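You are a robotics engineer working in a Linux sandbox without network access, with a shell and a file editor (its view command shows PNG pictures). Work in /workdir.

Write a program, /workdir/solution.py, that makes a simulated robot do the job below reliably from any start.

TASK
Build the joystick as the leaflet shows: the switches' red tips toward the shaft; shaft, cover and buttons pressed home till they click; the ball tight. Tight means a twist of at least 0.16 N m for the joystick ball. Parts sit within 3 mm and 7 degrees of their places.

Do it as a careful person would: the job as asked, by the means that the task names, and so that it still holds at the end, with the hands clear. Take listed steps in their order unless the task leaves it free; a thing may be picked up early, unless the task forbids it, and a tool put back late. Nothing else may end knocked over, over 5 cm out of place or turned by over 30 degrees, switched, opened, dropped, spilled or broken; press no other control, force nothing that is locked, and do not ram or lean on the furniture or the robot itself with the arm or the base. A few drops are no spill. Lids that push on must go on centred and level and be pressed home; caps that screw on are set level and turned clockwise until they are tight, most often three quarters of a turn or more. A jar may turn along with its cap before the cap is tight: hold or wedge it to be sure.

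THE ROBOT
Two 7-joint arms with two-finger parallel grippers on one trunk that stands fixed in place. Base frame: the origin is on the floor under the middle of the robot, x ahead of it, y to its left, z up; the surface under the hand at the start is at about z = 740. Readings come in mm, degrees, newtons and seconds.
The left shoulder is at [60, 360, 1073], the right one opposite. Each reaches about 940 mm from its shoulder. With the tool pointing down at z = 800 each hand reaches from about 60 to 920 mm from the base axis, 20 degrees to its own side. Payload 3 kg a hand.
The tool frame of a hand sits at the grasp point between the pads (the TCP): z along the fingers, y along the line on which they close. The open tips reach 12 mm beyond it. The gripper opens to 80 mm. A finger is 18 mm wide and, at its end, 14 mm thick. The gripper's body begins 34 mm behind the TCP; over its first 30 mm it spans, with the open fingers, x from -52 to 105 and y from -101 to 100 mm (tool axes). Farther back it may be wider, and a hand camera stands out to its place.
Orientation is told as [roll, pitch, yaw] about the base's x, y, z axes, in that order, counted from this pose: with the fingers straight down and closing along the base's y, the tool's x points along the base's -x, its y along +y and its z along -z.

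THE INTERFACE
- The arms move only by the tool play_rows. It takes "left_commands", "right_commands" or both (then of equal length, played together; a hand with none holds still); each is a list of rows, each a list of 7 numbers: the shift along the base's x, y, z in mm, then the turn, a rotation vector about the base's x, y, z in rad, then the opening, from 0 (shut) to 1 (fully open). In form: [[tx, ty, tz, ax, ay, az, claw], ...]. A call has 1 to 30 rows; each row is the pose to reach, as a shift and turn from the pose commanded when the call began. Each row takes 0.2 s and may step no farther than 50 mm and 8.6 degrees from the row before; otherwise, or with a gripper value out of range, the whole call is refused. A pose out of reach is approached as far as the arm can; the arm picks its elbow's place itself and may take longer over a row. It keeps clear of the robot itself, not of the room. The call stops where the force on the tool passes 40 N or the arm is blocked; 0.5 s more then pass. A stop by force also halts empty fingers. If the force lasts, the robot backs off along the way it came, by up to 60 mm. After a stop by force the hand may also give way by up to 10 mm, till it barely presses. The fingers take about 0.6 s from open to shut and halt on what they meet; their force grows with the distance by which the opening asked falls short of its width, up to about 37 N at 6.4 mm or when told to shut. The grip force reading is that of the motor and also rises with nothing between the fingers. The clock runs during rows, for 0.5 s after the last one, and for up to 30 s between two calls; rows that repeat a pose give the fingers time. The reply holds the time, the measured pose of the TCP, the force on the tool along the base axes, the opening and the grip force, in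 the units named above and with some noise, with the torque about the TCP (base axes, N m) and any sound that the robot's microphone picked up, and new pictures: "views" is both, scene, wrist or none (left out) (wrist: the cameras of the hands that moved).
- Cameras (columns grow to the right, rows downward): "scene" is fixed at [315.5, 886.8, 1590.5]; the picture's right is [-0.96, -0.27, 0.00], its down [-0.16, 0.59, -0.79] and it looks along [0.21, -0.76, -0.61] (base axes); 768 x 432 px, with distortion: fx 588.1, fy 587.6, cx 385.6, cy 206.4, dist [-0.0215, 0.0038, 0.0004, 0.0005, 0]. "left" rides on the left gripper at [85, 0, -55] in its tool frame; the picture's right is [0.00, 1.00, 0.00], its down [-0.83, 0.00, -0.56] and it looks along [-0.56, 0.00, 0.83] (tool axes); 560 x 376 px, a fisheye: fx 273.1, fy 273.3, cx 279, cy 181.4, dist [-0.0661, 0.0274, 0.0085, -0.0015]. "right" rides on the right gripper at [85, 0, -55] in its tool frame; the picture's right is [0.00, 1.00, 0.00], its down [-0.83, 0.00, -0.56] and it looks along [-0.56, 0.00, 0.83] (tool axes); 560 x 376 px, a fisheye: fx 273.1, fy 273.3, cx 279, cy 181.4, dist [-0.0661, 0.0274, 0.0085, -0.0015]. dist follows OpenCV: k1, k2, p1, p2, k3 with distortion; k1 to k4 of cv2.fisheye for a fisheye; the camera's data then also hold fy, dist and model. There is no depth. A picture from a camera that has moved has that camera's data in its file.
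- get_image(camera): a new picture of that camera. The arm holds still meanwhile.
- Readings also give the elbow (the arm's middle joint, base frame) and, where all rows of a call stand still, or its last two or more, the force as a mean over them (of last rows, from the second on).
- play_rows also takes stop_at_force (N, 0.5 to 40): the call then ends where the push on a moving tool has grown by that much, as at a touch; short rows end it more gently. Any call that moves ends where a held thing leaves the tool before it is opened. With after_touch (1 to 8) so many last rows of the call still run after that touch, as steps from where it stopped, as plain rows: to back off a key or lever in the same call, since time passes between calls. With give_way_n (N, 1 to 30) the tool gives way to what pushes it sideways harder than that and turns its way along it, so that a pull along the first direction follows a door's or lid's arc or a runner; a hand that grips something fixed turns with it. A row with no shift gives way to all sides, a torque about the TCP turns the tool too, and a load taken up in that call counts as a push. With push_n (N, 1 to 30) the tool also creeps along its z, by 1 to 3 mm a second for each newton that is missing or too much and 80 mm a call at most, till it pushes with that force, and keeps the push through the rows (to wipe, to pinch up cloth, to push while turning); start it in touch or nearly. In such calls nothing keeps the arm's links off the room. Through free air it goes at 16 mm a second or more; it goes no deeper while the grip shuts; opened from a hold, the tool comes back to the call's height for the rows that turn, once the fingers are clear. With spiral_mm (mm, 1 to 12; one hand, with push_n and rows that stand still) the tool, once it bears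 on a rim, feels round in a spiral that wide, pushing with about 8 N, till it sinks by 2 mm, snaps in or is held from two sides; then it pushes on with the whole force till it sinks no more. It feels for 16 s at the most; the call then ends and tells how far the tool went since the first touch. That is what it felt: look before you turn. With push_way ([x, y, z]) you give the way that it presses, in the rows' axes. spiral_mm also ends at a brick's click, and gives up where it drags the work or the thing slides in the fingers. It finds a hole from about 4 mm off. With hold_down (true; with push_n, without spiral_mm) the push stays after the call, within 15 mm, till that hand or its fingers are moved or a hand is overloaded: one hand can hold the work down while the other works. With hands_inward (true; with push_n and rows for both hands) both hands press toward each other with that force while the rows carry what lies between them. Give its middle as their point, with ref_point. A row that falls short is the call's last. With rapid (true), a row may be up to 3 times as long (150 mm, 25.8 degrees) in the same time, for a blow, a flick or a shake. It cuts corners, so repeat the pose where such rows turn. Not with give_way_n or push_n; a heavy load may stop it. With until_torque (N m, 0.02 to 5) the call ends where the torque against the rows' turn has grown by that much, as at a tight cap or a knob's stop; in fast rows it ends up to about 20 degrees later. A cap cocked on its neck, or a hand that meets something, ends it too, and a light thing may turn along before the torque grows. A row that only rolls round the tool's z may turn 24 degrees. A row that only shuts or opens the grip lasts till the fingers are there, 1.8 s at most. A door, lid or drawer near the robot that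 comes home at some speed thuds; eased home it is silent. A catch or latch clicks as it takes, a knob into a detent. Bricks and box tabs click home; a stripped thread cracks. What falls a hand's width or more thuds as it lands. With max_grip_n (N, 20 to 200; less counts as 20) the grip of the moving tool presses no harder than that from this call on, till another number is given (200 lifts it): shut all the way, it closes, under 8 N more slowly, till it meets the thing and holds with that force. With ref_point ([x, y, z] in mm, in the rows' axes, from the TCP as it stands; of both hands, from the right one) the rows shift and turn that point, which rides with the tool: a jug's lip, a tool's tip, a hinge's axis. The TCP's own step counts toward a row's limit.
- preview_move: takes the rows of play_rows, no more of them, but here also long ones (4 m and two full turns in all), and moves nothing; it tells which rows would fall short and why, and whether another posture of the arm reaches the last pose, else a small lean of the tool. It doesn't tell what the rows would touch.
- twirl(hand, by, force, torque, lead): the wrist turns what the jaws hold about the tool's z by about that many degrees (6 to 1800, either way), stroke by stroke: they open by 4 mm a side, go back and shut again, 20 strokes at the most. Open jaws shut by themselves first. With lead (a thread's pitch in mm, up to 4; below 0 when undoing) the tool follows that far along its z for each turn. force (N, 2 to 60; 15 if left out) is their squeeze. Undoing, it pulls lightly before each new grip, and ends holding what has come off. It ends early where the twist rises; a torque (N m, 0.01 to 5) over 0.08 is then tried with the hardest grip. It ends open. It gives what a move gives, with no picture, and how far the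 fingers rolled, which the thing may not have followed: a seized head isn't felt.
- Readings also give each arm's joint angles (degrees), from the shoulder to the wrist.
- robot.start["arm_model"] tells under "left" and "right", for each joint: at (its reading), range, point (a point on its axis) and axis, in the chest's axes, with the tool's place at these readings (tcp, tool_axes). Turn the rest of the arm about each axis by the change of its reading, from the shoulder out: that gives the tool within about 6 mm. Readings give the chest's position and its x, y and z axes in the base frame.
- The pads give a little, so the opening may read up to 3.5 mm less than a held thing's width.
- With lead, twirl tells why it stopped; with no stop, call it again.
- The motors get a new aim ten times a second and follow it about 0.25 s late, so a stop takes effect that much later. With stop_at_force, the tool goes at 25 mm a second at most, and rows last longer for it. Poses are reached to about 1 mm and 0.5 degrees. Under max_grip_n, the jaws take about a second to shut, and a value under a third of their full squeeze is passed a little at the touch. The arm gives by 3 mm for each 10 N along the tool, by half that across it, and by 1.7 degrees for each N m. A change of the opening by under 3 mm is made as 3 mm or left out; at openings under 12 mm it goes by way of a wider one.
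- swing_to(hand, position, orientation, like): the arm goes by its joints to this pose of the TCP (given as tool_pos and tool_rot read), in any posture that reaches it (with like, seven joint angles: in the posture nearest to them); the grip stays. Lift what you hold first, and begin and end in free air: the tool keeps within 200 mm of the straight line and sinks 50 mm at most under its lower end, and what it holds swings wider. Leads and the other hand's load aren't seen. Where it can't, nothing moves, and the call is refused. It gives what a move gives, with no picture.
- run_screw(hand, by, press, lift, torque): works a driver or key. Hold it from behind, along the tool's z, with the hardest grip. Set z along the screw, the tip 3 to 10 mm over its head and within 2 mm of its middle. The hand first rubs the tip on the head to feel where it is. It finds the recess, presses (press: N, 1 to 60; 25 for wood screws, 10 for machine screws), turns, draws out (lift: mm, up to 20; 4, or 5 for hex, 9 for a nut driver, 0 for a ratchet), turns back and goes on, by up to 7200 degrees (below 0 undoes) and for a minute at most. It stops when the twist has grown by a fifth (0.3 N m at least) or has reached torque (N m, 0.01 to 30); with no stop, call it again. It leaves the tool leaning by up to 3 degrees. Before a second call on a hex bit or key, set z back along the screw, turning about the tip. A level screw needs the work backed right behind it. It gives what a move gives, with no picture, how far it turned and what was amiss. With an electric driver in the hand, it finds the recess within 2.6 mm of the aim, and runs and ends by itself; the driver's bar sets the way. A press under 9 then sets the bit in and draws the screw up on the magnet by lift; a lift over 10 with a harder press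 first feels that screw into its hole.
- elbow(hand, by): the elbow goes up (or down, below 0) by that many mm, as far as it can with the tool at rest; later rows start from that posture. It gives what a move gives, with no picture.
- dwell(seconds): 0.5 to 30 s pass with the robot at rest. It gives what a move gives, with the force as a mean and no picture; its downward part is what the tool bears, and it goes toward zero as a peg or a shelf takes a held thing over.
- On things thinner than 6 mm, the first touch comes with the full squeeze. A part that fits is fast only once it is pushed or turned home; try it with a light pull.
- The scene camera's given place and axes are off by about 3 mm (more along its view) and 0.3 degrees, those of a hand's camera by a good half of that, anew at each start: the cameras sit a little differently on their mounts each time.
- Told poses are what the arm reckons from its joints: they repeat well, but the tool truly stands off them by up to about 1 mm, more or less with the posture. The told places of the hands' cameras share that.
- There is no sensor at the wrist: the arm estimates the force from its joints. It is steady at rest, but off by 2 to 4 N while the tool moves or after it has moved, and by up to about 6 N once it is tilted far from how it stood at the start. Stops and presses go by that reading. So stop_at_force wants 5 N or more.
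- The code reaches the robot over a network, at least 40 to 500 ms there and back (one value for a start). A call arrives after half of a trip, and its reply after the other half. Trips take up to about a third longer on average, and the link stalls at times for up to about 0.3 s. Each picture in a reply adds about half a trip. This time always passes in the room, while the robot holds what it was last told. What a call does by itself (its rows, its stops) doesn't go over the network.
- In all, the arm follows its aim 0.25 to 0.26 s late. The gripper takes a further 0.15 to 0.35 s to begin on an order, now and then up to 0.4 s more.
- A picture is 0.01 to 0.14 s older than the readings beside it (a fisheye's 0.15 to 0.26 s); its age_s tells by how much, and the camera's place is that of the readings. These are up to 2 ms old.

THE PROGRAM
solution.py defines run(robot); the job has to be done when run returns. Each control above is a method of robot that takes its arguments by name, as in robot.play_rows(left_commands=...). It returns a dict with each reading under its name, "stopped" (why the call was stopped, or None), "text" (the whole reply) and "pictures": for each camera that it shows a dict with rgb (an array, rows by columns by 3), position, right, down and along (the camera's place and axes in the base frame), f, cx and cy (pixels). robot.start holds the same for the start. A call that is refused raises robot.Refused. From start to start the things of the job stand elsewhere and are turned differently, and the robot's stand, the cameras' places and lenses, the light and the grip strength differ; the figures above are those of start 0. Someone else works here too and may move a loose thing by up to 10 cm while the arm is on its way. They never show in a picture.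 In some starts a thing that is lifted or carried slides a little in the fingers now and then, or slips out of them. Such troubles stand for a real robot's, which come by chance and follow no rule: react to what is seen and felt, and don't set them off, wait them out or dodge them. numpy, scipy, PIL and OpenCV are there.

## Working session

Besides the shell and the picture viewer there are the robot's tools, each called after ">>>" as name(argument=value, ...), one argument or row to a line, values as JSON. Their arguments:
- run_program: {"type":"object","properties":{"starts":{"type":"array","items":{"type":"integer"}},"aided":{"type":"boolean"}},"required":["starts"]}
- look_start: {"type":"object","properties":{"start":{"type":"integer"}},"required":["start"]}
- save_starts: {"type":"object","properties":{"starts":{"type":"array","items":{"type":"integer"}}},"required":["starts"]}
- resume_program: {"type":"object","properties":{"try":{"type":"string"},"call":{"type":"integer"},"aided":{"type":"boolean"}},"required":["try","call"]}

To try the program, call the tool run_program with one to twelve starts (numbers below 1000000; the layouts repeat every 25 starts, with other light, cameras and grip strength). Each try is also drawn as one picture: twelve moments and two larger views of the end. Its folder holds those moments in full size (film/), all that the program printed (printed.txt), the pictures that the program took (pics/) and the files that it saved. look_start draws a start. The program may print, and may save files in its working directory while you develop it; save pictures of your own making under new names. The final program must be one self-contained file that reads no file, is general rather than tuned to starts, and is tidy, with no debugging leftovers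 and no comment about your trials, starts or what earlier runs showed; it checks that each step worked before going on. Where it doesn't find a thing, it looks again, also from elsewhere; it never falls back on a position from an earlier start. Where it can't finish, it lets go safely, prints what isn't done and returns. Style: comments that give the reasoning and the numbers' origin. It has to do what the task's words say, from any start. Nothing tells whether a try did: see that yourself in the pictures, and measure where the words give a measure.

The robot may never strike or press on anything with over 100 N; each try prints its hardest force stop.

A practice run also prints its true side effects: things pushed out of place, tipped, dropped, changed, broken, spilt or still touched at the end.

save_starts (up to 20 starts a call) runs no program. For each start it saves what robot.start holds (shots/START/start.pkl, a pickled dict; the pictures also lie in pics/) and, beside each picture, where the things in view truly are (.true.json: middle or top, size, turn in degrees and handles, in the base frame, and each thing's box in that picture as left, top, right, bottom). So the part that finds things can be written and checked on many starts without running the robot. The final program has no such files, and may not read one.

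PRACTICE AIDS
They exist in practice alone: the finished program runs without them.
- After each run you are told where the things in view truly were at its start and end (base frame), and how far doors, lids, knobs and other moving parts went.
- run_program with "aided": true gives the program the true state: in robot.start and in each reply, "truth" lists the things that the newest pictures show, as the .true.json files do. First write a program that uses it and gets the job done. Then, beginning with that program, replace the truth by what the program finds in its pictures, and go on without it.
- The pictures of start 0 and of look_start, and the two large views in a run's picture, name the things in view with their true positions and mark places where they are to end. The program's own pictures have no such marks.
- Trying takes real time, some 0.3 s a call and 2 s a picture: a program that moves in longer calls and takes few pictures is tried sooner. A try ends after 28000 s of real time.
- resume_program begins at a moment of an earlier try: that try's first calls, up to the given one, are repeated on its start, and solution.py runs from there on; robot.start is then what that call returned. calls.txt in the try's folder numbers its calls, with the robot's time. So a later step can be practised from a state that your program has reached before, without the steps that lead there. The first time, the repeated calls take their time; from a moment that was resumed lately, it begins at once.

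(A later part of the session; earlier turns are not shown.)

```bash
cd /workdir && cat src/c_vision.py src/d_finding.py
```

```text
# -------------------------------------------------------------------------------- seeing

LENS_CIRCLE = 270  # px from the picture's middle; the fisheye's corners are black
EDGE_CONTRAST = 0.018  # least change per px, as a share of the brightness, that is an edge

# Edges as found in a view: their places, by how many px each moves per mm, how many px off and
# how clearly it was found, and the share of them that is in view.
Edges = namedtuple('Edges', 'points gain miss clear share')


def shade(rgb):
    """log(R/G), log(B/G) and log(G); the 8 keeps the grain of dark pixels from counting."""
    return np.log(rgb + 8) @ np.float32([[1, 0, 0], [-1, -1, 1], [0, 1, 0]])


def sample(image, uv, how=cv2.INTER_LINEAR):
    return cv2.remap(image, uv.astype(np.float32), None, how, borderMode=cv2.BORDER_REPLICATE)


class View:
    """One picture of a hand camera, with what hides things in it."""

    def __init__(self, picture, mount, tool, opening, held=None):
        self.rgb = picture['rgb'].astype(np.float32)
        # Blur mixes light, not grey values: undoing much of the gamma keeps edges in their place.
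        self.light = 128 * (self.rgb / 128) ** 1.5
        u, _, vt = np.linalg.svd(np.array([picture[k] for k in ('right', 'down', 'along')]).T)
        self.told = Pose(u @ vt, picture['position'])
        self.pose = self.told @ mount
        self.focal = np.array([picture['f'], picture['fy']])
        self.centre = np.array([picture['cx'], picture['cy']])
        self.dist = picture['dist']
        self.tool = tool
        self.hand = hand_solids(opening)[:7]
        self.held = [Thing(held.kind, tool @ held.pose)] if held else []
        # The mat is the one large thing of a dull green: green exceeds red by a tenth or so.
        shades = shade(self.rgb[::4, ::4].reshape(-1, 3))
        mat = shades[(shades[:, 0] > -0.35) & (shades[:, 0] < -0.02) & (shades[:, 1] < -0.1)]
        self.mat = np.median(mat, 0) if len(mat) > 200 else np.array([-0.14, -0.28, 4.8])

    def stretch(self, angle):
        return 1 + angle ** 2 * np.polyval(self.dist[::-1], angle ** 2)

    def pixels(self, points):
        q = (points - self.pose.p) @ self.pose.R
        r = np.hypot(q[..., 0], q[..., 1]) + 1e-9
        angle = np.minimum(np.arctan2(r, q[..., 2]), 1.4)
        return q[..., :2] * (angle * self.stretch(angle) / r)[..., None] * self.focal + self.centre

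    def colours(self, points):
        uv = self.pixels(points)
        return sample(self.rgb, uv) if uv.ndim == 3 else sample(self.rgb, uv[None])[0]

    def has_colour(self, rgb, *names):
        shades = shade(rgb) - self.mat
        return np.any([np.all((shades > low) & (shades < high), axis=-1)
                       for low, high in (np.array(COLOURS[name]).T for name in names)], 0)

    def shows(self, points, others=()):
        """Which points are in the picture, and behind neither the hand nor one of `others`."""
        uv = self.pixels(points)
        seen = ((np.linalg.norm(uv - self.centre, axis=1) < LENS_CIRCLE)
                & np.all((uv > 4) & (uv < np.array(self.rgb.shape[1::-1]) - 5), axis=1))
        for pose, solids, grow in [(self.tool, self.hand, 1.5),
                                   *[(t.pose, t.kind.solids, 0.4) for t in (*others, *self.held)]]:
            start, eye = pose.inverse @ points[seen], pose.inverse @ self.pose.p
            seen[seen] = ~np.any([s.hides(start, eye, grow) for s in solids], 0)
        return seen

    def outline(self, kind, pose):
        """A part's edges: their places, pixels, outward normals in the picture, and tones."""
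        points, along, out, tones = kind.outline(pose.inverse @ self.pose.p)
        points = pose @ points
        uv = self.pixels(points)
        normal = unit(self.pixels(points + 0.1 * along @ pose.R.T) - uv)[:, ::-1] * (1, -1)
        outward = self.pixels(points + 0.1 * out @ pose.R.T) - uv
        return points, uv, normal * np.sign(np.sum(normal * outward, 1))[:, None], tones

    def measure(self, kind, pose, reach, others=()):
        """Looks for each of a part's edges within `reach` px of where the pose puts it."""
        points, uv, normal, tones = self.outline(kind, pose)
        seen = self.shows(points, others)
        if not seen.any():
            return Edges(np.zeros((0, 3)), np.zeros((0, 3)), np.zeros(0), np.zeros(0), 0.0)
        points, uv, normal, tones = points[seen], uv[seen], normal[seen], tones[seen]
        steps = np.arange(-reach - 2, reach + 2.01, 0.25)
        across = uv[:, None] + steps[:, None] * normal[:, None]
        along = normal[:, None, ::-1] * (1, -1)
        profile = np.mean([sample(self.light, across + k * along, cv2.INTER_CUBIC)
                           for k in (-0.7, 0, 0.7)], 0)
        slope = 4 * ndimage.gaussian_filter1d(profile, 2, axis=1, order=1)
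        strength = edge_strength(-slope, tones[:, None]) / (profile.mean((1, 2))[:, None] + 30)
        # Of two edges of like strength, the one nearer to where the model has it wins.
        peak = np.argmax((strength * (1 - 0.3 * abs(steps) / reach))[:, 8:-8], axis=1) + 8
        rows = np.arange(len(peak))
        peak += np.sign(strength[rows, peak + 1] - strength[rows, peak - 1]).astype(int) * (
            strength[rows, peak] < np.maximum(strength[rows, peak - 1], strength[rows, peak + 1]))
        before, top, after = (strength[rows, peak + k] for k in (-1, 0, 1))
        miss = steps[peak] + 0.125 * np.clip(
            (before - after) / np.minimum(before - 2 * top + after, -1e-9), -2, 2)
        clear = (top >= np.maximum(before, after)) * np.clip(top / EDGE_CONTRAST - 1, 0, 1)
        gain = np.stack([np.sum((self.pixels(points + 0.1 * axis) - uv) * normal, 1) * 10
                         for axis in (X, Y, Z)], axis=1)
        return Edges(points, gain, miss, clear, seen.mean())


def edge_strength(change, tones):
    """How much of a change in colour, outside to inside, speaks for an edge of these tones."""
    return np.where(tones.any(-1), np.einsum('...k,...k', change, tones.astype(np.float32)),
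                    np.sqrt(np.einsum('...k,...k', change, change) / 3))


def robust_step(rows, miss, clear, reach, spread, offset):
    """A Gauss-Newton step that discounts stray edges. `spread` is how far each unknown may lie
    from its first guess (0: it is known), and `offset` how far it has gone already."""
    free = spread > 0
    rows, prior = rows[:, free], 1 / spread[free] ** 2
    step = np.zeros(free.sum())
    for _ in range(4):
        # Neighbouring samples of an edge share their errors, so each counts as good to 1 px.
        weight = clear / (1 + ((miss - rows @ step) / (0.3 * reach)) ** 2)
        step = np.linalg.solve(rows.T * weight @ rows + np.diag(prior),
                               rows.T @ (weight * miss) - prior * offset[free])
    full = np.zeros(len(spread))
    full[free] = step
    return full


def fit(views, kind, pose, shift=(8, 8, 0), twist=(0, 0, 10), reaches=(4, 3, 2, 1.5), others=(),
        axes=np.eye(3)):
    """Moves a part's model onto its edges in the views, by about `shift` along `axes` and
    `twist` about them at the most. Returns the part with its score."""
    spread = np.r_[shift, np.radians(twist)]
    offset = np.zeros(6)
    for reach in reaches:
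        found = [view.measure(kind, pose, reach, others) for view in views]
        points, gain, miss, clear = map(np.concatenate, list(zip(*found))[:4])
        if len(points) < 8 or max(edges.share for edges in found) < 0.25:
            return Thing(kind, pose, 0.0)
        middle = pose @ kind.middle
        rows = np.c_[gain @ axes, np.cross(points - middle, gain) @ axes]
        step = robust_step(rows, miss, clear, reach, spread, offset)
        offset += step
        pose = pose.stepped(np.r_[axes @ step[:3], axes @ step[3:]], middle)
    agreement = np.mean(clear * (abs(miss - rows @ step) < 1))
    return Thing(kind, pose, agreement * colour_match(views, Thing(kind, pose), others))


def colour_match(views, thing, others=()):
    """1 if the part has its colours at three quarters of its marks or more, else less."""
    match = 1.0
    for name, points in thing.kind.marks:
        points = thing.pose @ points
        hits = np.concatenate([view.has_colour(view.colours(points), name)
                               [view.shows(points, [thing, *others])] for view in views])
        # A mark that is out of sight counts for a little less than one that is borne out.
        match = min(match, hits.mean() / 0.75 if len(hits) else 0.9)
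    return match


def calibrate(views, base):
    """Finds how the camera truly sits on its mount. A fault of the mount turns along with the
    hand and the base does not, so views of the base from several sides tell them apart. That
    leaves out the height, which is why the base's height has to be known."""
    spread = np.r_[5, 5, 0, 0, 0, 0.1, 2, 2, 2, np.radians([0.25] * 3)]
    mount, offset = Pose(), np.zeros(12)
    for reach in (6, 5, 4, 3, 2, 1.5, 1.5):
        rows, misses, clears = [], [], []
        for view in views:
            view.pose = view.told @ mount
            points, gain, miss, clear = view.measure(BASE, base, reach)[:4]
            rows.append(np.c_[gain, np.cross(points - base.p, gain), -gain @ view.pose.R,
                              -np.cross(points - view.pose.p, gain) @ view.pose.R])
            misses.append(miss)
            clears.append(clear)
        step = robust_step(np.vstack(rows), np.concatenate(misses), np.concatenate(clears),
                           reach, spread, offset)
        offset += step
        base = base.stepped(step[:6], base.p)
        mount = mount @ Pose().stepped(step[6:], np.zeros(3))
    for view in views:
        view.pose = view.told @ mount
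    return mount, base


def search(view, kind, pose, pivot, span):
    """The best of a coarse grid of turns about the vertical through `pivot` and of shifts of up
    to `span`: a start from which the fit finds its way."""
    px_per_mm = view.focal[0] / np.linalg.norm(pivot - view.pose.p)
    blur = 2.5  # px to either side of an edge at which its colours are compared
    grid = np.arange(-span, span + 0.1, span / np.ceil(span * px_per_mm / blur))
    shifts = np.array([(x, y, 0) for x in grid for y in grid])
    reach = kind.radius + apart(kind.middle, kind.spot[0])
    turns = np.arange(0, kind.symmetry or 1, min(12, np.degrees(2 * blur / px_per_mm / reach)))
    best = (-np.inf, pose)
    for angle in turns:
        turned = pose.stepped(np.r_[0, 0, 0, Z * np.radians(angle)], pivot)
        points, uv, normal, tones = view.outline(kind, turned)
        uv = uv + (view.pixels(pivot + shifts) - view.pixels(pivot))[:, None]
        inside, outside = (sample(view.rgb, uv + side * blur * normal) for side in (-1, 1))
        contrast = edge_strength(inside - outside, tones) / (inside[..., 1] + outside[..., 1] + 60)
        merit = np.clip(contrast * 10, -0.5, 1).mean(1)
        if merit.max() > best[0]:
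            best = (merit.max(), turned + shifts[merit.argmax()])
    return best[1]


class TopView:
    """A view redrawn as a map of a level plane."""
    CELL = 2.0

    def __init__(self, view, z, xs, ys, others=()):
        self.view = view
        self.points = np.stack([*np.meshgrid(xs, ys, indexing='ij'),
                                np.full((len(xs), len(ys)), z)], axis=-1)
        self.rgb = view.colours(self.points)
        coarse = self.points[::2, ::2]
        seen = view.shows(coarse.reshape(-1, 3), others).reshape(coarse.shape[:2])
        self.seen = np.kron(ndimage.binary_erosion(seen), np.ones((2, 2), bool))[:len(xs), :len(ys)]

    def spots(self, radius, mix, least):
        """Places where a disc stands out from the ring round it, the clearest first."""
        cells = radius / self.CELL
        r = np.hypot(*np.ogrid[-int(1.5 * cells + 1):int(1.5 * cells + 1) + 1,
                               -int(1.5 * cells + 1):int(1.5 * cells + 1) + 1])
        tone, seen = np.log(self.rgb + 8) @ np.float32(mix), self.seen.astype(np.float32)
        means, known = [], self.seen
        for patch in (r < 0.9 * cells, (r > 1.15 * cells) & (r < 1.5 * cells + 1)):
            patch = np.float32(patch / patch.sum())
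            share = cv2.filter2D(seen, -1, patch, borderType=cv2.BORDER_CONSTANT)
            means.append(cv2.filter2D(tone * seen, -1, patch, borderType=cv2.BORDER_CONSTANT)
                         / (share + 1e-6))
            known = known & (share > 0.6)
        merit = (means[0] - means[1]) * known
        peaks = (merit > least) & (merit == ndimage.maximum_filter(merit, int(2 * cells) | 1))
        return self.points[peaks][np.argsort(-merit[peaks])]


# ------------------------------------------------------------------------------- finding

LOOSE_KINDS = (COVER, BLOCK, SHAFT, WASHER, BALL, BUTTON, BUSH, SLEEVE, SWITCH)
SURE = 0.45  # the score from which a part counts as found


def top_view(view, z):
    """A level plane as far as the camera looks down on it at more than about 35 degrees."""
    size = 1.3 * (view.pose.p[2] - z)
    middle = view.pose.p + 0.3 * size * view.pose.R[:, 2]
    return TopView(view, z, *(c + np.arange(-size, size, TopView.CELL) for c in middle[:2]))


def rest_heights(kind, table):
    return [table + BLOCK_Z] if kind in (SHAFT, WASHER) else [table]


def refit(views, thing, lift=0.0, reaches=(4, 3, 2, 1.5), others=()):
    """Fits a part that rests where it is: it may have shifted and turned. Rounded edges seem
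    up to `lift` off their height; the fit allows for that, but the part keeps its height."""
    seen = fit(views, thing.kind, thing.pose, (8, 8, lift), (0, 0, 10 * bool(thing.kind.symmetry)),
               reaches, others)
    seen.pose = Pose(Rotation.from_matrix(seen.pose.R).as_matrix(), (*seen.pose.p[:2], thing.pose.p[2]))
    return seen


def could_be(view, guess, pivot):
    """A quick test that spares the search: each of the part's colours shows near `pivot`."""
    for name, points in guess.kind.marks:
        size = np.linalg.norm(guess.pose @ points - pivot, axis=1).max() + 4
        x, y = np.meshgrid(*[np.linspace(-size, size, 25)] * 2)
        near = view.colours(pivot + np.stack([x, y, 0 * x], -1))
        if view.has_colour(near, name).sum() < 3:
            return False
    return True


def notice(view, kinds, table):
    """Everything in one view that looks like a part of these kinds."""
    top, found = top_view(view, table + 12), []
    for kind in kinds:
        spot, radius, mix, least = kind.spot
        for place in top.spots(radius, mix, least):
            for z in rest_heights(kind, table):
                ray = place - view.pose.p
                pivot = view.pose.p + ray * (z + spot[2] - view.pose.p[2]) / ray[2]
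                guess = Thing(kind, Pose(p=pivot - spot))
                if not could_be(view, guess, pivot):
                    continue
                start = search(view, kind, guess.pose, pivot, 3 + radius / 4)
                # A switch's outline is nearly the same both ways round; its tip's colour decides.
                for angle in (0, np.pi) if kind is SWITCH else (0,):
                    guess.pose = start.stepped(np.r_[0, 0, 0, Z * angle], pivot)
                    found.append(refit([view], guess, reaches=(3, 2, 1.5)))
    return [thing for thing in found if thing.score > SURE]


def identify(views, kinds, table):
    """The parts that hold up in all the views, the likeliest first. Printed pictures of parts,
    as on the leaflet, don't: they are not at the height of the table, so they seem to wander."""
    things = []
    for guess in sorted((t for v in views for t in notice(v, kinds, table)), key=lambda t: -t.score):
        if not any(t.kind is guess.kind and apart(t.middle, guess.middle) < 5
                   and abs(wrap(t.pose.yaw - guess.pose.yaw)) < 20 for t in things):
            things.append(refit(views, guess, reaches=(3, 2, 2)))
    return sorted((t for t in things if t.score > 0.7 * SURE), key=lambda t: -t.score)



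def choose(candidates, present):
    """The likeliest of the candidates: as many of each kind as the kit has, and none where
    something else is. The shaft and the washer stand on the block, so they may overlap it."""
    chosen = list(present)
    for thing in candidates:
        rivals = [other for other in chosen
                  if BLOCK not in (thing.kind, other.kind) or {thing.kind, other.kind}.isdisjoint({SHAFT, WASHER})]
        if (thing.score > SURE and sum(t.kind is thing.kind for t in chosen) < thing.kind.count
                and not any(overlap(thing, other) for other in rivals)):
            chosen.append(thing)
    return chosen


def overlap(a, b):
    """Whether the middle of one part lies over or under the other."""
    return any(solid.hides(two.pose.inverse @ (one.middle - 200 * Z)[None],
                           two.pose.inverse @ (one.middle + 200 * Z), 2)[0]
               for one, two in ((a, b), (b, a)) for solid in two.kind.solids)
```

```bash
cd /workdir && cat src/e_arm.py src/f_bench.py
```

```text
# -------------------------------------------------------------------------------- the arms

DOWN = np.diag([-1.0, 1.0, -1.0])  # the tool's axes at roll = pitch = yaw = 0
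CAMERA = np.array([85.0, 0.0, -55.0])  # its place in the tool frame
WIDE = 80.0  # the gripper's full opening
ROW_TURN = 8.0  # a row may turn by 8.6 degrees


class Trouble(Exception):
    """A step did not go as planned."""


def facing(yaw, lean=0):
    """A tool orientation. At yaw 0 the camera is on the robot's side of the fingers; a lean
    turns the fingers toward the camera's side."""
    return turn(Z, yaw) @ turn(Y, lean) @ DOWN


def swing_and_yaw(R):
    """Splits a tool orientation into a yaw and the swing (a rotation vector) that follows it."""
    axis = np.cross(-Z, R[:, 2])
    swing = unit(axis) * np.arctan2(np.linalg.norm(axis), -R[2, 2])
    return swing, bearing((Rotation.from_rotvec(-swing).as_matrix() @ R @ DOWN)[:, 0])


class Arm:
    """One arm. Rows count from the pose last commanded, so that pose is kept as `aim`."""

    def __init__(self, robot, side):
        self.robot, self.side = robot, side
        self.sign = 1 if side == 'left' else -1
        self.shoulder = np.array([60.0, 360.0 * self.sign, 1073.0])
        self.mid_roll = -45 if side == 'left' else 37  # 45 by the arm model; 8 less when tucked in
        self.mount = Pose()  # how the camera sits off its told place
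        self.held = None  # the part in the fingers, with its pose in the tool frame
        self.clicks = 0  # how many have been heard so far
        self.parking = Pose(facing(0), (340, 400 * self.sign, 1055))
        self.note(robot.start)
        self.aim, self.opening = self.tool, WIDE

    def note(self, reply):
        self.reply = reply
        angles = reply[self.side + '_tool_rot']
        self.tool = Pose(Rotation.from_euler('xyz', angles, degrees=True).as_matrix() @ DOWN,
                         reply[self.side + '_tool_pos'])
        self.width = reply[self.side + '_width']
        self.clicks += any(word in line for line in reply['text'].splitlines()
                           if line.startswith('heard') for word in ('snap', 'click'))
        if self.held and (self.width < 4 or 'left the tool' in reply['text']):
            lost, self.held, self.aim = self.held, None, self.tool
            raise Trouble(f'the {lost.kind.name} slipped out of the fingers')

    def wrist_roll(self, pose):
        """About how far the last joint is from the middle of its range of 2 x 164 degrees."""
        return wrap(swing_and_yaw(pose.R)[1] - bearing(pose.p - self.shoulder) - self.mid_roll)

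    def spare_reach(self, pose):
        """How much farther the arm could stretch. By the arm model the wrist's joints cross
        207 mm behind the TCP and 88 mm to the side, and 719 mm from the shoulder at most."""
        wrist = (pose @ (0, 0, -207) - self.shoulder) @ pose.R
        return 719 - np.hypot(np.hypot(wrist[0], wrist[1]) - 88, wrist[2])

    def reaches(self, pose):
        return self.spare_reach(pose) > 4 and abs(self.wrist_roll(pose)) < 157

    def within_reach(self, pose):
        """The pose, drawn toward the shoulder as far as is needed."""
        while self.spare_reach(pose) < 8:
            pose = pose + 5 * unit((self.shoulder - pose.p) * (1, 1, 0))
        return pose

    def path(self, start, end, step):
        """Poses in a straight line, turning the way round that the wrist allows."""
        (swing0, yaw0), (swing1, yaw1) = swing_and_yaw(start.R), swing_and_yaw(end.R)
        roll = (self.wrist_roll(end) - self.wrist_roll(start)
                + bearing(end.p - self.shoulder) - bearing(start.p - self.shoulder))
        spin = np.hypot(roll, np.degrees(np.linalg.norm(swing1 - swing0)))
        n = int(max(1, np.ceil(np.linalg.norm(end.p - start.p) / step), np.ceil(spin / ROW_TURN)))
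        # Half steps at both ends keep the hand from jerking what it carries.
        shares = np.r_[0.5, np.arange(1, n), n - 0.5, n] / n if n > 1 else [1.0]
        return [Pose(Rotation.from_rotvec(swing0 + t * (swing1 - swing0)).as_matrix()
                     @ facing(yaw0 + t * roll), start.p + t * (end.p - start.p)) for t in shares]

    def rows(self, poses):
        return {self.side + '_commands': [np.r_[self.aim.step_to(pose), self.opening / WIDE].tolist()
                                          for pose in poses]}

    def play(self, poses, **options):
        """Runs through the poses. Returns False if the call was stopped on the way."""
        for first in range(0, len(poses), 30):
            self.note(self.robot.play_rows(**self.rows(poses[first:first + 30]), views='none',
                                           **options))
            self.aim = poses[first:first + 30][-1]
            if self.reply['stopped']:
                if 'leant on' in self.reply['text']:
                    self.note(self.robot.elbow(hand=self.side, by=100))
                self.aim = self.tool
                return False
        return True

    def move(self, pose):
        """A straight move through free air."""
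        if np.allclose(pose.p, self.aim.p, atol=0.2) and np.allclose(pose.R, self.aim.R, atol=0.002):
            return
        for _ in range(2):
            if not self.play(self.path(self.aim, pose, 20 if self.held else 45)):
                raise Trouble(f'the {self.side} arm was stopped: {self.reply["stopped"]}')
            if np.linalg.norm(self.tool.p - pose.p) < 2.5:
                # After a stop the commanded pose is known only roughly. In free air the hand
                # scatters about it by half a millimetre, so a running mean finds it again.
                self.aim = self.aim.stepped(0.2 * self.aim.step_to(self.tool), self.aim.p)
                return
            self.aim = self.tool
        raise Trouble(f'the {self.side} arm falls short of {pose.p.round()}')

    def lower(self, goal, force=8, step=3):
        """Goes down to the goal, or till it meets this force. Returns whether it did meet it."""
        start = self.aim
        if self.play(self.path(start, goal, step), stop_at_force=force):
            return False
        share = (start.p[2] - self.tool.p[2]) / (start.p[2] - goal.p[2])
        self.aim = Pose(goal.R, start.p + share * (goal.p - start.p))
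        return True

    def press(self, force):
        """Presses down with this force, and eases off. The arm gives by about 0.5 mm a newton."""
        if not self.lower(self.aim + Z * -(8 + 0.5 * force), force, step=1):
            self.play([self.aim + Z * (self.tool.p[2] - self.aim.p[2])])

    def swing(self, pose, joints):
        """Takes up the posture nearest to these joint angles."""
        angles = Rotation.from_matrix(pose.R @ DOWN).as_euler('xyz', degrees=True)
        self.note(self.robot.swing_to(hand=self.side, position=pose.p.tolist(),
                                      orientation=angles.tolist(), like=list(joints)))
        self.aim = self.tool if self.reply['stopped'] else pose

    def set_opening(self, opening):
        if opening != self.opening:
            self.opening = opening
            self.play([self.aim] * 3)

    def settle(self):
        """After a quick move the hand creeps for a moment, and a picture is 0.25 s old."""
        self.note(self.robot.dwell(seconds=0.7))

    def look(self):
        self.settle()
        picture = self.robot.get_image(camera=self.side)['pictures'][self.side]
        return View(picture, self.mount, self.tool, self.width, self.held)


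# ---------------------------------------------------------------------------- the workplace

MARGINS = (2, 4, 7, 11)  # free room round the hand, from barely enough to ample


def disc(radius):
    return np.uint8(np.hypot(*np.ogrid[-radius:radius + 1, -radius:radius + 1]) <= radius + 0.3)


@lru_cache
def hand_skin(opening, pitch):
    solids = hand_solids(opening)
    return np.vstack([s.skin(pitch) for s in solids[:6]] + [s.skin(max(pitch, 6)) for s in solids[6:]])


class Bench:
    """The parts that were found, and a map, 1 mm a cell, of how high everything else stands."""
    SIZE = (780, 1120)

    def __init__(self, base):
        self.base = base
        self.things = [base]
        self.table = base.pose.p[2]
        self.corner = base.middle[:2] - (330, 560)
        self.clutter = np.zeros(self.SIZE, np.float32)
        self.mat = np.zeros(self.SIZE, bool)

    def loose(self, kind):
        return [thing for thing in self.things if thing.kind is kind and not thing.seated]

    def cells(self, points):
        cells = np.clip(points[..., :2] - self.corner, 0, np.array(self.SIZE) - 1).astype(int)
        return cells[..., 0], cells[..., 1]

    def move_base(self, pose):
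        """What has been built so far goes along with the base."""
        change = pose @ self.base.pose.inverse
        for thing in self.things:
            if thing.seated:
                moved = change @ thing.pose
                thing.pose = upright(*moved.p, moved.yaw)

    def map_clutter(self, views):
        """Whatever has neither the mat's colour nor the table's, and is no known part, is in the
        way. Pictures don't tell how high it is, so the map assumes the worst that is likely."""
        xs, ys = (c + np.arange(0, n, TopView.CELL) for c, n in zip(self.corner, self.SIZE))
        seen = bare = mat = 0
        for view in views:
            top = TopView(view, self.table, xs, ys, self.things)
            clear = top.seen & (top.rgb.max(-1) < 250)  # glare takes the colour away
            seen = seen + clear
            bare = bare + (clear & view.has_colour(top.rgb, 'mat', 'wood'))
            mat = mat + (clear & view.has_colour(top.rgb, 'mat'))
        mat = ndimage.binary_opening(ndimage.binary_closing(2 * mat > seen, disc(8)), disc(12))
        clutter = ndimage.binary_opening(bare < 0.5 * seen, disc(3))
        # The leaflet is a wide thing behind the base. Some of its pictures have the table's
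        # colour, so fewer views suffice to show it. It leans back by 35 degrees: it rises by
        # 1.45 mm for each mm behind its foot.
        paper = ndimage.binary_opening(bare < 0.7 * seen, disc(2))
        paper[xs < self.base.middle[0] + 60] = False
        labels, _ = ndimage.label(ndimage.binary_dilation(paper, disc(3)))
        paper &= np.isin(labels, [n + 1 for n, (_, across) in enumerate(ndimage.find_objects(labels))
                                  if (across.stop - across.start) * TopView.CELL > 200])
        behind = np.cumsum(np.maximum.accumulate(paper, 0), 0) * TopView.CELL
        # Other things lie flat, and what hides the table all along the mat's side is a wall.
        heights = np.maximum(np.minimum(1.45 * behind, 290), 24 * clutter)
        heights[:, clutter[mat.any(1)].mean(0) > 0.85] = 290
        cell = np.ones((int(TopView.CELL),) * 2, bool)
        self.clutter, self.mat = np.kron(heights, cell).astype(np.float32), np.kron(mat, cell)


class Obstacles:
    """The heights that a hand has to stay above, for each of the margins."""

    def __init__(self, bench, without=()):
        self.bench = bench
        heights = bench.clutter.copy()
        for thing in bench.things:
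            if thing not in without:
                points = thing.pose @ thing.kind.skin
                np.maximum.at(heights, bench.cells(points), points[:, 2] - bench.table)
        self.heights = []
        for margin in MARGINS:
            grown = cv2.dilate(heights, disc(margin))
            self.heights.append(bench.table + np.where(grown > 0, grown + 1 + margin / 3, 1))

    def rise(self, points, level=-1):
        """By how much the points would have to rise to keep that margin."""
        return np.max(self.heights[level][self.bench.cells(points)] - points[..., 2])

    def room(self, points):
        """How many of the margins the points keep."""
        return next((n for n in range(len(MARGINS)) if self.rise(points, n) > 0), len(MARGINS))

    def hand_room(self, tool, *openings):
        return self.room(tool @ np.vstack([hand_skin(opening, 3) for opening in openings]))
```

```bash
cd /workdir && cat src/g_planning.py src/h_job.py; cat dev/tail.py dev/build.sh
```

```text
# -------------------------------------------------------------------------------- planning

EVERY_15, EVERY_30 = tuple(range(0, 360, 15)), tuple(range(0, 360, 30))
LEANS = (0, 10, -10, 20, -20, 30, 40)  # leaning the hand adds up to 130 mm to its reach


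@dataclass
class Grip:
    """How a kind of part is taken. The finger tips end 12 mm below the TCP."""
    height: float  # of the TCP over the part's origin
    width: float  # what the opening reads then: 1 to 2 mm less than the part's size
    opening: float  # on the way down
    turns: tuple = EVERY_15  # of the hand against the part
    floor: float = 2  # the tips stay this far above the part's origin
    lean: float = 0  # the most with which the part can still be seated


GRIPS = {
    # By its ends, and above the walls of the pockets, which are 3.6 mm high.
    SWITCH: Grip(17.5, 26.9, 42, (90, 270)),
    SHAFT: Grip(32, 8.4, 26, lean=20),
    BUSH: Grip(18.5, 18.0, 36),
    # By its collar, which has twelve flats.
    COVER: Grip(51, 38.6, 58, EVERY_30, floor=COVER_Z + 1.5, lean=10),
    # By its flange, so that the tips stay above the cover.
    BUTTON: Grip(32.5, 27.4, 44),
    # By its rim, where that stands out over the ridge of the block.
    WASHER: Grip(10.5, 33.0, 43, floor=-6, lean=30),
    SLEEVE: Grip(17, 14.0, 30),
    BALL: Grip(18.5, 33.3, 50),
}
# A switch that lies too close to something to be taken by its ends is moved by its sides.
SIDE_GRIP = Grip(15, 18.0, 34, (0, 180))


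@dataclass(eq=False)
class Seat:
    """A part's place in the finished joystick, in the base's frame."""
    name: str
    kind: Kind
    pose: Pose
    entry: float  # from this far above its place the part is guided by a pocket, hole or the shaft
    turns: tuple = EVERY_15  # with which it fits
    short: float = 0  # it is let go this far above its place, and slides home
    clicks: bool = False

    @property
    def rim(self):
        """The lowest ledge on which the part can catch: on the shaft, the thread's shoulder."""
        return self.entry - 9 * (self.kind in (BUSH, WASHER, SLEEVE)) if self.kind is not COVER else 6.5


SHAFT_TOP = SOCKET_Z + 58
COVER_SEAT = 8.5
# In the order of the leaflet. Each switch is turned so that its red tip points at the shaft.
SEATS = [
    *[Seat(f'switch {n + 1}', SWITCH, upright(yaw=90 * n) @ upright(POCKET_R, 0, BOARD_Z, 90),
           BRACKET_Z - BOARD_Z, (0,)) for n in range(4)],
    Seat('shaft', SHAFT, upright(z=SOCKET_Z), 6.5, (0, 90, 180, 270), short=1.5, clicks=True),
    # The gripper's body would meet the shaft's top before the bush is down.
    Seat('bush', BUSH, upright(z=25.3), SHAFT_TOP - 25.3, short=5),
    Seat('cover', COVER, upright(z=COVER_SEAT), SHAFT_TOP - COVER_SEAT - COVER_Z + 4, (0,), short=1.5, clicks=True),
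    *[Seat(f'button {n + 1}', BUTTON, upright(*hole, COVER_SEAT + COVER_Z - 18.5), 18.5, short=5, clicks=True)
      for n, hole in enumerate(HOLES)],
    # The finger tips reach below the washer and meet the collar first.
    Seat('washer', WASHER, upright(z=COVER_SEAT + COLLAR_Z), SHAFT_TOP - COVER_SEAT - COLLAR_Z, short=6),
    Seat('sleeve', SLEEVE, upright(z=COVER_SEAT + COLLAR_Z + 3), SHAFT_TOP - COVER_SEAT - COLLAR_Z - 3,
         short=1),
    # The ball is set on the end of the thread, and goes 6 mm farther down as it is screwed on.
    Seat('ball', BALL, upright(z=SHAFT_TOP - 1.3), 1.3),
]


@dataclass
class Grasp:
    arm: Arm
    thing: Thing
    grip: Grip
    hand: Pose  # the tool's pose in the part's frame
    lean: float
    merit: float
    turn: float = None  # with which the part then goes into its seat


def comfort(arm, tool):
    """Highest where the arm is neither stretched out nor near the end of its wrist's roll."""
    return min(arm.spare_reach(tool), 40) / 40 - max(abs(arm.wrist_roll(tool)) - 110, 0) / 50


def grasps(bench, arm, thing, grip):
    """The ways in which this arm can take the part where it lies, the best first."""
    obstacles, found = Obstacles(bench, [thing]), []
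    for lean in LEANS:
        tips = 12 * np.cos(np.radians(lean)) + 9.5 * abs(np.sin(np.radians(lean)))
        for yaw in grip.turns:
            hand = Pose(facing(yaw, lean), Z * max(grip.height, grip.floor + tips))
            tool = thing.pose @ hand
            # The map leaves the part out, but the camera must not come down on it or the table.
            if arm.reaches(tool) and (hand @ (114, 0, -42))[2] > max(grip.floor, 0) + 10:
                room = obstacles.hand_room(tool, grip.opening, grip.width)
                if room:
                    found.append(Grasp(arm, thing, grip, hand, abs(lean),
                                       2 * np.sqrt(room) + comfort(arm, tool) - abs(lean) / 10))
    return sorted(found, key=lambda grasp: -grasp.merit)


def release_opening(grip):
    return grip.width + 9


def best_turn(bench, obstacles, arm, seat, held, start):
    """The turn with which the part is best put into its seat, or None if there is no room."""
    grip, options = GRIPS[seat.kind], []
    for angle in seat.turns:
        tool = bench.base.pose @ seat.pose @ upright(z=seat.short + 3, yaw=angle) @ held.inverse
        if arm.reaches(tool):
            room = obstacles.hand_room(tool, release_opening(grip), grip.width)
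            effort = abs(arm.wrist_roll(tool) - arm.wrist_roll(start)) / 300
            if room:
                options.append((2 * np.sqrt(room) + comfort(arm, tool) - effort, angle))
    return max(options)[1] if options else None


def direct_grasp(bench, arm, thing, seat):
    """The best grasp with which the part can be taken and seated in one go, or None."""
    grip, obstacles = GRIPS[thing.kind], Obstacles(bench, [thing])
    for grasp in grasps(bench, arm, thing, grip):
        if grasp.lean <= grip.lean:
            grasp.turn = best_turn(bench, obstacles, arm, seat, grasp.hand.inverse, thing.pose @ grasp.hand)
            if grasp.turn is not None:
                return grasp
    return None


def free_place(bench, arm, thing, held, grip, taker):
    """A pose on the mat at which this arm can put the part down, and from which `taker` can
    take it with its hand upright. Places near where it lies come first."""
    obstacles, kind = Obstacles(bench, [thing]), thing.kind
    blocked = (obstacles.heights[0] > bench.table + 2) | ~bench.mat
    free = cv2.distanceTransform(np.uint8(~blocked), cv2.DIST_L2, 3)
    foot = kind.skin[kind.skin[:, 2] == kind.skin[:, 2].min()]
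    final, options = GRIPS[kind], []
    for cell in np.argwhere(free[::15, ::15] > 25) * 15:
        for yaw in EVERY_30:
            pose = upright(*(bench.corner + cell), bench.table, yaw)
            tool = pose @ held.inverse
            retake = Pose(facing(0), pose.p + Z * final.height)
            if arm.reaches(tool) and taker.spare_reach(retake) > 20:
                gap = free[bench.cells(pose @ foot)].min()
                if gap > 8:
                    options.append((min(gap, 45) / 10 + comfort(arm, tool)
                                    - apart(pose.p, thing.pose.p) / 150, pose))
    for _, pose in sorted(options, key=lambda option: -option[0])[:300]:
        if obstacles.hand_room(pose @ held.inverse, release_opening(grip)) > 2:
            retakes = (pose @ Pose(facing(yaw), Z * final.height) for yaw in final.turns)
            if any(taker.reaches(tool) and obstacles.hand_room(tool, final.opening) > 2
                   for tool in retakes):
                return pose
    return None


def carried_points(arm):
    points = hand_skin(round(arm.width), 8)
    return np.vstack([points, arm.held.pose @ arm.held.kind.skin[::3]]) if arm.held else points


def clear_above(bench, arm, tool):
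    """The pose, raised as far as it takes to be well clear of everything."""
    return tool + Z * max(0, Obstacles(bench).rise(tool @ carried_points(arm)) + 8)


def route(bench, arm, goal):
    """Way points to the goal: up, across and down, no higher than need be. Where turning on the
    way would swing the hand over something tall, it turns before, after, or over the base."""
    obstacles, start, points, options = Obstacles(bench), arm.aim, carried_points(arm), []
    # Someone may have moved a small part into the way, so longer trips stay above them all.
    small = [top for thing in bench.things if not thing.seated
             and (top := (thing.pose @ thing.kind.skin)[:, 2].max()) < bench.table + 40]
    floor = max(small, default=bench.table) + 5 if apart(start.p, goal.p) > 60 else bench.table

    def least_height(pose):
        swept = pose @ points
        return pose.p[2] + max(obstacles.rise(swept) + 8, floor - swept[:, 2].min())

    for via in (None, start.p, goal.p, bench.base.middle):
        stops = [start, goal] if via is None else [start, Pose(start.R, via), Pose(goal.R, via), goal]
        stops = [Pose(stop.R, (*stop.p[:2], goal.p[2])) for stop in stops]
        if all(arm.reaches(stop) for stop in stops[1:-1]):
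            z = max(least_height(pose) for a, b in zip(stops, stops[1:]) for pose in arm.path(a, b, 15))
            options.append((max(z, goal.p[2]) + 40 * (via is not None), z, stops))
    _, z, stops = min(options, key=lambda option: option[0])
    cruise = max(z, goal.p[2])
    levels = [(stops[0], max(z, start.p[2]))]
    if arm.held:
        # A part that slips out should not fall far: the hand stays low as long as it can.
        way, low = arm.path(stops[0], stops[1], 15), max(least_height(stops[0]), start.p[2])
        free = next((n for n, pose in enumerate(way) if least_height(pose) > low + 2), len(way))
        if free > 3 and cruise > low + 15:
            levels = [(stops[0], low), (way[free - 1], low), (way[free - 1], cruise)]
    levels += [(stop, cruise) for stop in stops[1:]]
    return [Pose(stop.R, (*stop.p[:2], height)) for stop, height in levels] + [goal]


# --------------------------------------------------------------------------------- the job

TABLE_GUESS = 740  # from the data sheet; the true height is felt with the finger tips
BALL_TORQUE = 0.3  # N m. The task asks for 0.16, and the wrist's reading is off by up to 0.1.

# The right elbow swings out by up to 130 mm as the hand turns, and drifts, and there is a wall on
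# that side. So before each part the arm takes up a posture with its elbow tucked in. These joint
# angles come from the arm model.
REST, TUCKED = Pose(facing(45), (600, -250, 950)), (40, 10.5, -29, 125.5, 8, 45, -39)

# Camera places over the base's middle, and the hand's lean there.
SURVEY = ([((-120, y, 310), 20) for y in (240, 90, -80, -230)]
          + [((-20, y, 280), 2) for y in (-150, 0, 150)])


class Job:
    def __init__(self, robot):
        self.robot = robot
        self.left, self.right = Arm(robot, 'left'), Arm(robot, 'right')
        self.bench = None
        self.done = []

    # ---- getting about

    def travel(self, arm, goal):
        other = self.left if arm is self.right else self.right
        if apart(other.aim.p, other.parking.p) > 20:
            for pose in route(self.bench, other, other.parking):
                other.move(pose)
        for pose in route(self.bench, arm, goal):
            arm.move(pose)

    def tuck_elbow(self):
        self.travel(self.right, REST)
        self.right.swing(REST, TUCKED)

    def look_from(self, camera, lean):
        """A picture from high above the table."""
        arm, R = self.right, facing(0, lean)
        arm.move(arm.within_reach(Pose(R, camera - R @ CAMERA)))
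        return arm.look()

    def look_down(self, arm, tool, height):
        """A picture of the place that `tool` is over, from `height` above that pose. The hand
        steps aside so that the camera looks down steeply: then a fault in height matters little."""
        aside = unit(tool.R[:, 0] * (1, 1, 0)) * np.clip(40 - (tool.R @ CAMERA)[:2] @ unit(tool.R[:2, 0]), -45, 0)
        self.travel(arm, clear_above(self.bench, arm, arm.within_reach(tool + aside + Z * height)))
        return arm.look()

    # ---- finding

    def find_base(self):
        for camera in ((480, -180, 1120), (520, 50, 1120), (620, -250, 1100), (420, -330, 1120)):
            found = notice(self.look_from(np.array(camera), 12), [BASE], TABLE_GUESS)
            if found:
                return max(found, key=lambda thing: thing.score)
        raise Trouble('the base is not to be seen')

    def set_up(self):
        """Finds the base, the camera's true place on the hand, the parts and the table's height."""
        arm = self.right
        self.left.move(self.left.parking)
        arm.move(REST)
        arm.swing(REST, TUCKED)
        base = self.find_base()
        views, heading = [], bearing(base.pose.p - arm.shoulder)
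        for yaw in (-100, -10, 80, 170):
            R = facing(heading + yaw)
            pose = arm.within_reach(Pose(R, base.pose.p + Z * 115 + R @ (-45, 0, 0)))
            if not views:
                arm.move(pose + Z * 60)
            arm.move(pose)
            views.append(arm.look())
        arm.mount, pose = calibrate(views, base.pose)
        self.bench = Bench(Thing(BASE, pose, seated=True))
        self.survey()
        rise = self.feel_board() - BOARD_Z - self.bench.table
        self.bench.table += rise
        for thing in self.bench.things:
            thing.pose += Z * rise
        arm.mount, self.bench.base.pose = calibrate(views, self.bench.base.pose)

    def feel_board(self):
        """The height of the base's board, by touching its bare end."""
        arm, obstacles = self.right, Obstacles(self.bench)
        spot = self.bench.base.pose @ (62, 0, BOARD_Z + 12)
        tools = [Pose(facing(yaw), spot) for yaw in EVERY_15]
        tool = max((tool for tool in tools if arm.reaches(tool)),
                   key=lambda tool: obstacles.hand_room(tool + Z * 6, 0) + comfort(arm, tool))
        arm.set_opening(0)
        self.travel(arm, tool + Z * 25)
        if not arm.lower(tool + Z * -20, force=6, step=1.6):
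            raise Trouble('the base is not where it was seen')
        return arm.tool.p[2] - 12

    def survey(self):
        """Looks over the whole table, and finds all loose parts anew."""
        bench, arm = self.bench, self.right
        arm.move(Pose(arm.aim.R, (*arm.aim.p[:2], max(arm.aim.p[2], bench.table + 200))))
        arm.set_opening(WIDE)
        middle = bench.base.middle * (1, 1, 0) + Z * bench.table
        views = [self.look_from(middle + place, lean) for place, lean in SURVEY]
        built = [thing for thing in bench.things if thing.seated]
        kinds = [kind for kind in LOOSE_KINDS if sum(t.kind is kind for t in built) < kind.count]
        bench.things = choose(identify(views, kinds, bench.table), built)
        bench.map_clutter(views)

    def find_again(self, views, thing, reaches=(7, 5, 3, 2, 1.5)):
        """Fits a part close up, where it was last seen."""
        others = [other for other in self.bench.things
                  if other is not thing and apart(other.middle, thing.middle) < 150]
        seen = refit(views, thing, 0.5, reaches, others)
        trace('again', seen, thing)
        if seen.score < SURE:
            raise Trouble(f'the {thing.kind.name} is no longer where it was')
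        thing.pose = seen.pose

    # ---- taking

    def pick(self, grasp):
        arm, thing, grip, bench = grasp.arm, grasp.thing, grasp.grip, self.bench
        blocks = bench.loose(BLOCK) if thing.kind in (SHAFT, WASHER) else []
        views = [self.look_down(arm, thing.pose @ grasp.hand, 75)]
        arm.set_opening(grip.opening)
        self.find_again(views, thing)
        self.travel(arm, thing.pose @ grasp.hand + Z * (thing.kind.skin[:, 2].max() - grip.height + 12 + 25))
        views.append(arm.look())
        self.find_again(views, thing, (4, 3, 2, 1.5))
        tool = thing.pose @ grasp.hand
        for block in blocks:
            # The shaft's square foot is out of sight, but its hole is square with the block.
            self.find_again(views, block)
            thing.pose = upright(*thing.pose.p, block.pose.yaw)
        arm.move(Pose(tool.R, (*tool.p[:2], arm.aim.p[2])))
        if arm.lower(tool, step=4):
            raise Trouble(f'the fingers met something on their way to the {thing.kind.name}')
        arm.set_opening(0)
        if abs(arm.width - grip.width) > 2.5:
            arm.set_opening(grip.opening)
            raise Trouble(f'the fingers did not close on the {thing.kind.name} as they should')
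        held = arm.tool.inverse @ thing.pose
        # Closing, the fingers draw the part to their middle and square its flats with themselves.
        if thing.kind.symmetry:
            held.R = grasp.hand.inverse.R
        held.p[1] = 0
        arm.held = Thing(thing.kind, held)
        bench.things.remove(thing)
        self.check_held(arm, arm.look())

    def check_held(self, arm, view):
        held = arm.held
        pose = view.tool @ held.pose
        view = copy(view)
        view.held = []
        axes = np.c_[np.cross(view.tool.R[:, 1], Z), view.tool.R[:, 1], Z]
        seen = fit([view], held.kind, pose, (2, 0.5, 2), (0.5, 3, 2 * bool(held.kind.symmetry)), axes=axes)
        trace('held', seen, Thing(held.kind, pose), axes)

    def let_go(self, arm, opening):
        """Opens the fingers and rises clear of the part, which is returned."""
        thing = Thing(arm.held.kind, arm.tool @ arm.held.pose)
        arm.held = None
        arm.set_opening(opening)
        self.bench.things.append(thing)
        top = (thing.pose @ thing.kind.skin)[:, 2].max()
        arm.move(arm.aim + Z * max(top + 25 - arm.aim.p[2], 15))
        return thing

    def put_down(self, arm, pose, grip):
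        tool = pose @ arm.held.pose.inverse
        self.travel(arm, tool + Z * 10)
        arm.lower(tool + Z * -4, force=6, step=2)
        thing = self.let_go(arm, release_opening(grip))
        thing.pose = upright(*thing.pose.p[:2], self.bench.table, thing.pose.yaw)

    def fetch(self, thing):
        """Moves a part to where the right hand can take it properly. Returns whether it could."""
        for arm, grip in ((a, g) for g in [GRIPS[thing.kind]] + [SIDE_GRIP] * (thing.kind is SWITCH)
                          for a in (self.right, self.left)):
            for grasp in grasps(self.bench, arm, thing, grip)[:3]:
                place = free_place(self.bench, arm, thing, grasp.hand.inverse, grip, self.right)
                if place:
                    trace('fetch', arm.side, thing, grasp.lean, place.p)
                    self.pick(grasp)
                    self.put_down(arm, place, grip)
                    return True
        return False

    def gather(self):
        """Small parts far behind the base can be reached only with the hand leaning over it, so
        they are brought nearer while the base is still flat. The tall ones go first."""
        for kind in (BALL, BUTTON, BUSH, SLEEVE):
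            for thing in self.bench.loose(kind):
                tool = Pose(facing(0), thing.pose.p + Z * GRIPS[kind].height)
                if max(arm.spare_reach(tool) for arm in (self.left, self.right)) < 5:
                    self.fetch(thing)

    def choose_grasp(self, seat):
        """How the right hand is to take a part for the seat. It is fetched first if need be."""
        for _ in range(3):
            things = self.bench.loose(seat.kind)
            if not things:
                raise Trouble(f'no loose {seat.kind.name} is to be seen')
            options = [direct_grasp(self.bench, self.right, thing, seat) for thing in things]
            if any(options):
                return max(filter(None, options), key=lambda grasp: grasp.merit)
            if not any(self.fetch(thing) for thing in things):
                break
            self.tuck_elbow()
        raise Trouble(f'there is no way to get at the {seat.kind.name}')

    # ---- seating

    def track_base(self, views):
        """Fits the base again, or the cover once that is on: a touch may have shifted it.
        Returns whether it is still there."""
        bench = self.bench
        anchor = next((t for t in bench.things if t.kind is COVER and t.seated), bench.base)
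        others = [thing for thing in bench.things if thing.seated and thing not in (anchor, bench.base)]
        seen = refit(views, anchor, 0.3, (6, 4, 3, 2, 1.5), others)
        trace('base', seen, anchor)
        if seen.score > SURE:
            bench.move_base(seen.pose @ anchor.pose.inverse @ bench.base.pose)
        return seen.score > SURE

    def feel_in(self, seat, home):
        """Lowers the part into its seat, where the hand is at `home`. Returns whether it went in."""
        arm, aim, rim = self.right, home, seat.rim

        def touch(pose, rise):
            if rise:
                arm.move(Pose(pose.R, (*arm.aim.p[:2], arm.tool.p[2] + rise)))
            arm.move(Pose(pose.R, (*pose.p[:2], arm.aim.p[2])))
            arm.lower(pose + Z * -3, step=2)
            trace('gap', arm.tool.p - home.p)
            return arm.tool.p[2] - home.p[2]

        for attempt in range(4):
            if touch(aim, 6 * bool(attempt)) < rim - 1.7:
                return True
            # The hand lands up to 1 mm off its aim, which is more than the play of the fits.
            aim = aim + -0.7 * (arm.tool.p - home.p) * (1, 1, 0)
            if attempt == 0 and seat.entry < 10:
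                # A part that has slid in the fingers stops high even in its seat. A touch that
                # is surely on the rim tells the one from the other.
                rim = touch(home + 3 * home.R[:, 1], seat.rim + 2.5)
        arm.play([arm.aim] * 3, push_n=10, spiral_mm=2.5, push_way=[0, 0, -1])
        arm.aim = arm.tool
        arm.lower(arm.aim + Z * (home.p[2] - 3 - arm.aim.p[2]), step=2)
        trace('gap', arm.tool.p - home.p)
        return arm.tool.p[2] - home.p[2] < rim - 1.7

    def click_home(self, seat, clicks):
        """Presses till a click is heard. The fits give at about 25 N; a call stops at 40."""
        arm = self.right
        for force in (28, 37, 37):
            arm.press(force)
            if arm.clicks > clicks:
                return
            # A part that is wedged askew straightens itself when the fingers let go of it.
            arm.set_opening(release_opening(GRIPS[seat.kind]))
            arm.set_opening(0)
        raise Trouble(f'the {seat.name} does not click')

    def insert(self, seat):
        arm, bench = self.right, self.bench
        grasp = self.choose_grasp(seat)

        def tool(height):
            held = arm.held.pose if arm.held else grasp.hand.inverse
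            return bench.base.pose @ seat.pose @ upright(z=height, yaw=grasp.turn) @ held.inverse

        # Seen from the posture in which the part will go in, the arm's own faults cancel out.
        views = [self.look_down(arm, tool(0), 60)]
        self.track_base(views)
        self.pick(grasp)
        clicks = arm.clicks
        for _ in range(3):
            self.travel(arm, tool(seat.entry + 8))
            views.append(arm.look())
            self.track_base(views)
            self.check_held(arm, views[-1])
            if seat.kind is BALL:
                arm.lower(tool(-3), step=2)
                trace('gap', arm.tool.p - tool(0).p)
                break
            if self.feel_in(seat, tool(0)):
                break
            arm.move(Pose(arm.aim.R, (*arm.aim.p[:2], tool(seat.entry + 10).p[2])))
            views = [self.look_down(arm, tool(seat.entry), 35)]
            self.track_base(views)
        else:
            raise Trouble(f'the {seat.name} does not go in')
        if seat.clicks:
            self.click_home(seat, clicks)
            trace('pressed', arm.tool.p - tool(0).p, arm.clicks - clicks)
        if seat.kind is BALL:
            self.screw_on()
        thing = self.let_go(arm, release_opening(GRIPS[seat.kind]))
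        thing.pose, thing.seated = bench.base.pose @ seat.pose, True
        views = [self.look_down(arm, Pose(arm.aim.R, tool0(arm, thing)), 70)]
        self.track_base(views)
        others = [other for other in bench.things if other.seated and other is not thing]
        trace('seated', refit(views, thing, 0, others=others), thing)

    def screw_on(self):
        arm = self.right
        for _ in range(6):
            arm.note(self.robot.twirl(hand=arm.side, by=720, force=20, torque=BALL_TORQUE, lead=1.0))
            arm.aim, arm.opening = arm.tool, arm.width
            if arm.reply['stopped']:
                break

    def install(self, seat):
        for _ in range(5):
            try:
                self.tuck_elbow()
                self.insert(seat)
                self.done.append(seat)
                return
            except Trouble as trouble:
                print(f'{seat.name}: {trouble}')
                for arm in (self.left, self.right):
                    if arm.held:
                        raise
                    arm.move(arm.aim + Z * max(0, self.bench.table + 130 - arm.aim.p[2]))
                self.tuck_elbow()
                self.survey()
        raise Trouble(f'the {seat.name} could not be fitted')

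    def build(self):
        self.set_up()
        self.gather()
        for seat in SEATS:
            self.install(seat)
        self.travel(self.right, REST)


def tool0(arm, thing):
    return thing.pose.p + Z * GRIPS[thing.kind].height


def run(robot):
    job = Job(robot)
    try:
        job.build()
        print('The joystick is built.')
    except Trouble as trouble:
        print(f'Stopped: {trouble}. Not done:', ', '.join(s.name for s in SEATS if s not in job.done))


# ---- debugging tail
import builtins, pickle, time, traceback
_f = open('log.txt', 'w'); _views = []; _state = {'clock': 0}
def print(*a):
    builtins.print(*a, file=_f, flush=True)
def _s(a):
    if isinstance(a, Thing): return f'{a.kind.name}({a.pose.p[0]:.1f},{a.pose.p[1]:.1f},{a.pose.p[2]:.1f} y{a.pose.yaw:.1f} t{a.pose.tilt:.1f} s{a.score:.2f})'
    if isinstance(a, np.ndarray): return str(a.round(2).tolist())
    if isinstance(a, (float, np.floating)): return f'{a:.2f}'
    return str(a)
def trace(tag, *a):
    if len(a) >= 2 and isinstance(a[0], Thing) and isinstance(a[1], Thing):
        ax = a[2] if len(a) > 2 else np.eye(3)
        d = a[1].pose.step_to(a[0].pose); d[:3] = a[0].middle - a[1].middle
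        print(f' {_state["clock"]:.0f} v{len(_views)-1} {tag}', _s(a[0]), 'd', _s(d[:3] @ ax), _s(np.degrees(d[3:] @ ax).round(1)))
        if _views: _views[-1][-1].append((tag, a[0].kind.name, a[0].pose.R, a[0].pose.p, a[0].score))
    else: print(f' {_state["clock"]:.0f} v{len(_views)-1} {tag}', *map(_s, a))
class _Spy:
    def __init__(s, robot): s.r = robot; s.n = 0; s.start = robot.start; s.Refused = robot.Refused
    def __getattr__(s, name):
        def call(**k):
            r = getattr(s.r, name)(**k); s.n += 1
            _state['clock'] = r.get('clock', _state['clock'])
            extra = [l for l in r['text'].split('\n') if l.startswith(('heard', 'fingers', 'strokes'))]
            if name == 'dwell': pass
            elif name != 'get_image':
                side = k.get('hand') or ('left' if 'left_commands' in k else 'right')
                builtins.print(s.n, name, side[0], r.get('clock'), r.get(side + '_tool_pos'), r.get(side + '_tool_rot'), r.get(side + '_width'), r.get(side + '_contact_force'), r.get(side + '_moment'), 'E', r.get(side + '_elbow'), r.get(side + '_joint angles'), {a: b for a, b in k.items() if 'commands' not in a and a != 'views'}, r['stopped'], extra, file=_c, flush=True)
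                if extra or (r['stopped'] and 'changed by as much' not in r['stopped']): print(f'   #{s.n}', name, (r['stopped'] or '')[:150], *extra)
            elif r.get('truth'): _state['truth'] = r['truth']
            return r
        return call
_c = open('calls.log', 'w')
_look = Arm.look
def _look2(self):
    self.settle()
    picture = self.robot.get_image(camera=self.side)['pictures'][self.side]
    _views.append((self.robot.n, picture, (self.mount.R, self.mount.p), (self.tool.R, self.tool.p), self.width, _state.get('truth'), []))
    return View(picture, self.mount, self.tool, self.width, self.held)
Arm.look = _look2
_install = Job.install
def _install2(self, seat):
    print(f'== {seat.name} #{self.robot.n} t={_state["clock"]:.0f}')
    b = self.bench
    _state.setdefault('saves', {})[self.robot.n] = dict(seat=seat.name, table=b.table, corner=b.corner, clutter=b.clutter[::2, ::2].astype(np.float16), mat=b.mat[::2, ::2], things=[(t.kind.name, t.pose.R, t.pose.p, t.seated) for t in b.things], mount=(self.right.mount.R, self.right.mount.p))
    try: _install(self, seat)
    except Trouble as e:
        print('SKIP', e)
        if self.right.held or self.left.held or seat.kind in (SHAFT, COVER): raise
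Job.install = _install2
_run = run
def run(robot):
    t0 = time.time()
    try: _run(_Spy(robot))
    except Exception: print(traceback.format_exc())
    print(f'clock {_state["clock"]:.0f} real {time.time() - t0:.0f} cpu {time.process_time():.0f}')
    pickle.dump((_views, _state.get('saves')), open('views.pkl', 'wb'))
    builtins.print(''.join(open('log.txt').readlines()[-2:]))
#!/bin/bash
cd /workdir; cat src/[a-y]_*.py > dev/main.py; cat dev/main.py dev/tail.py > solution.py
```

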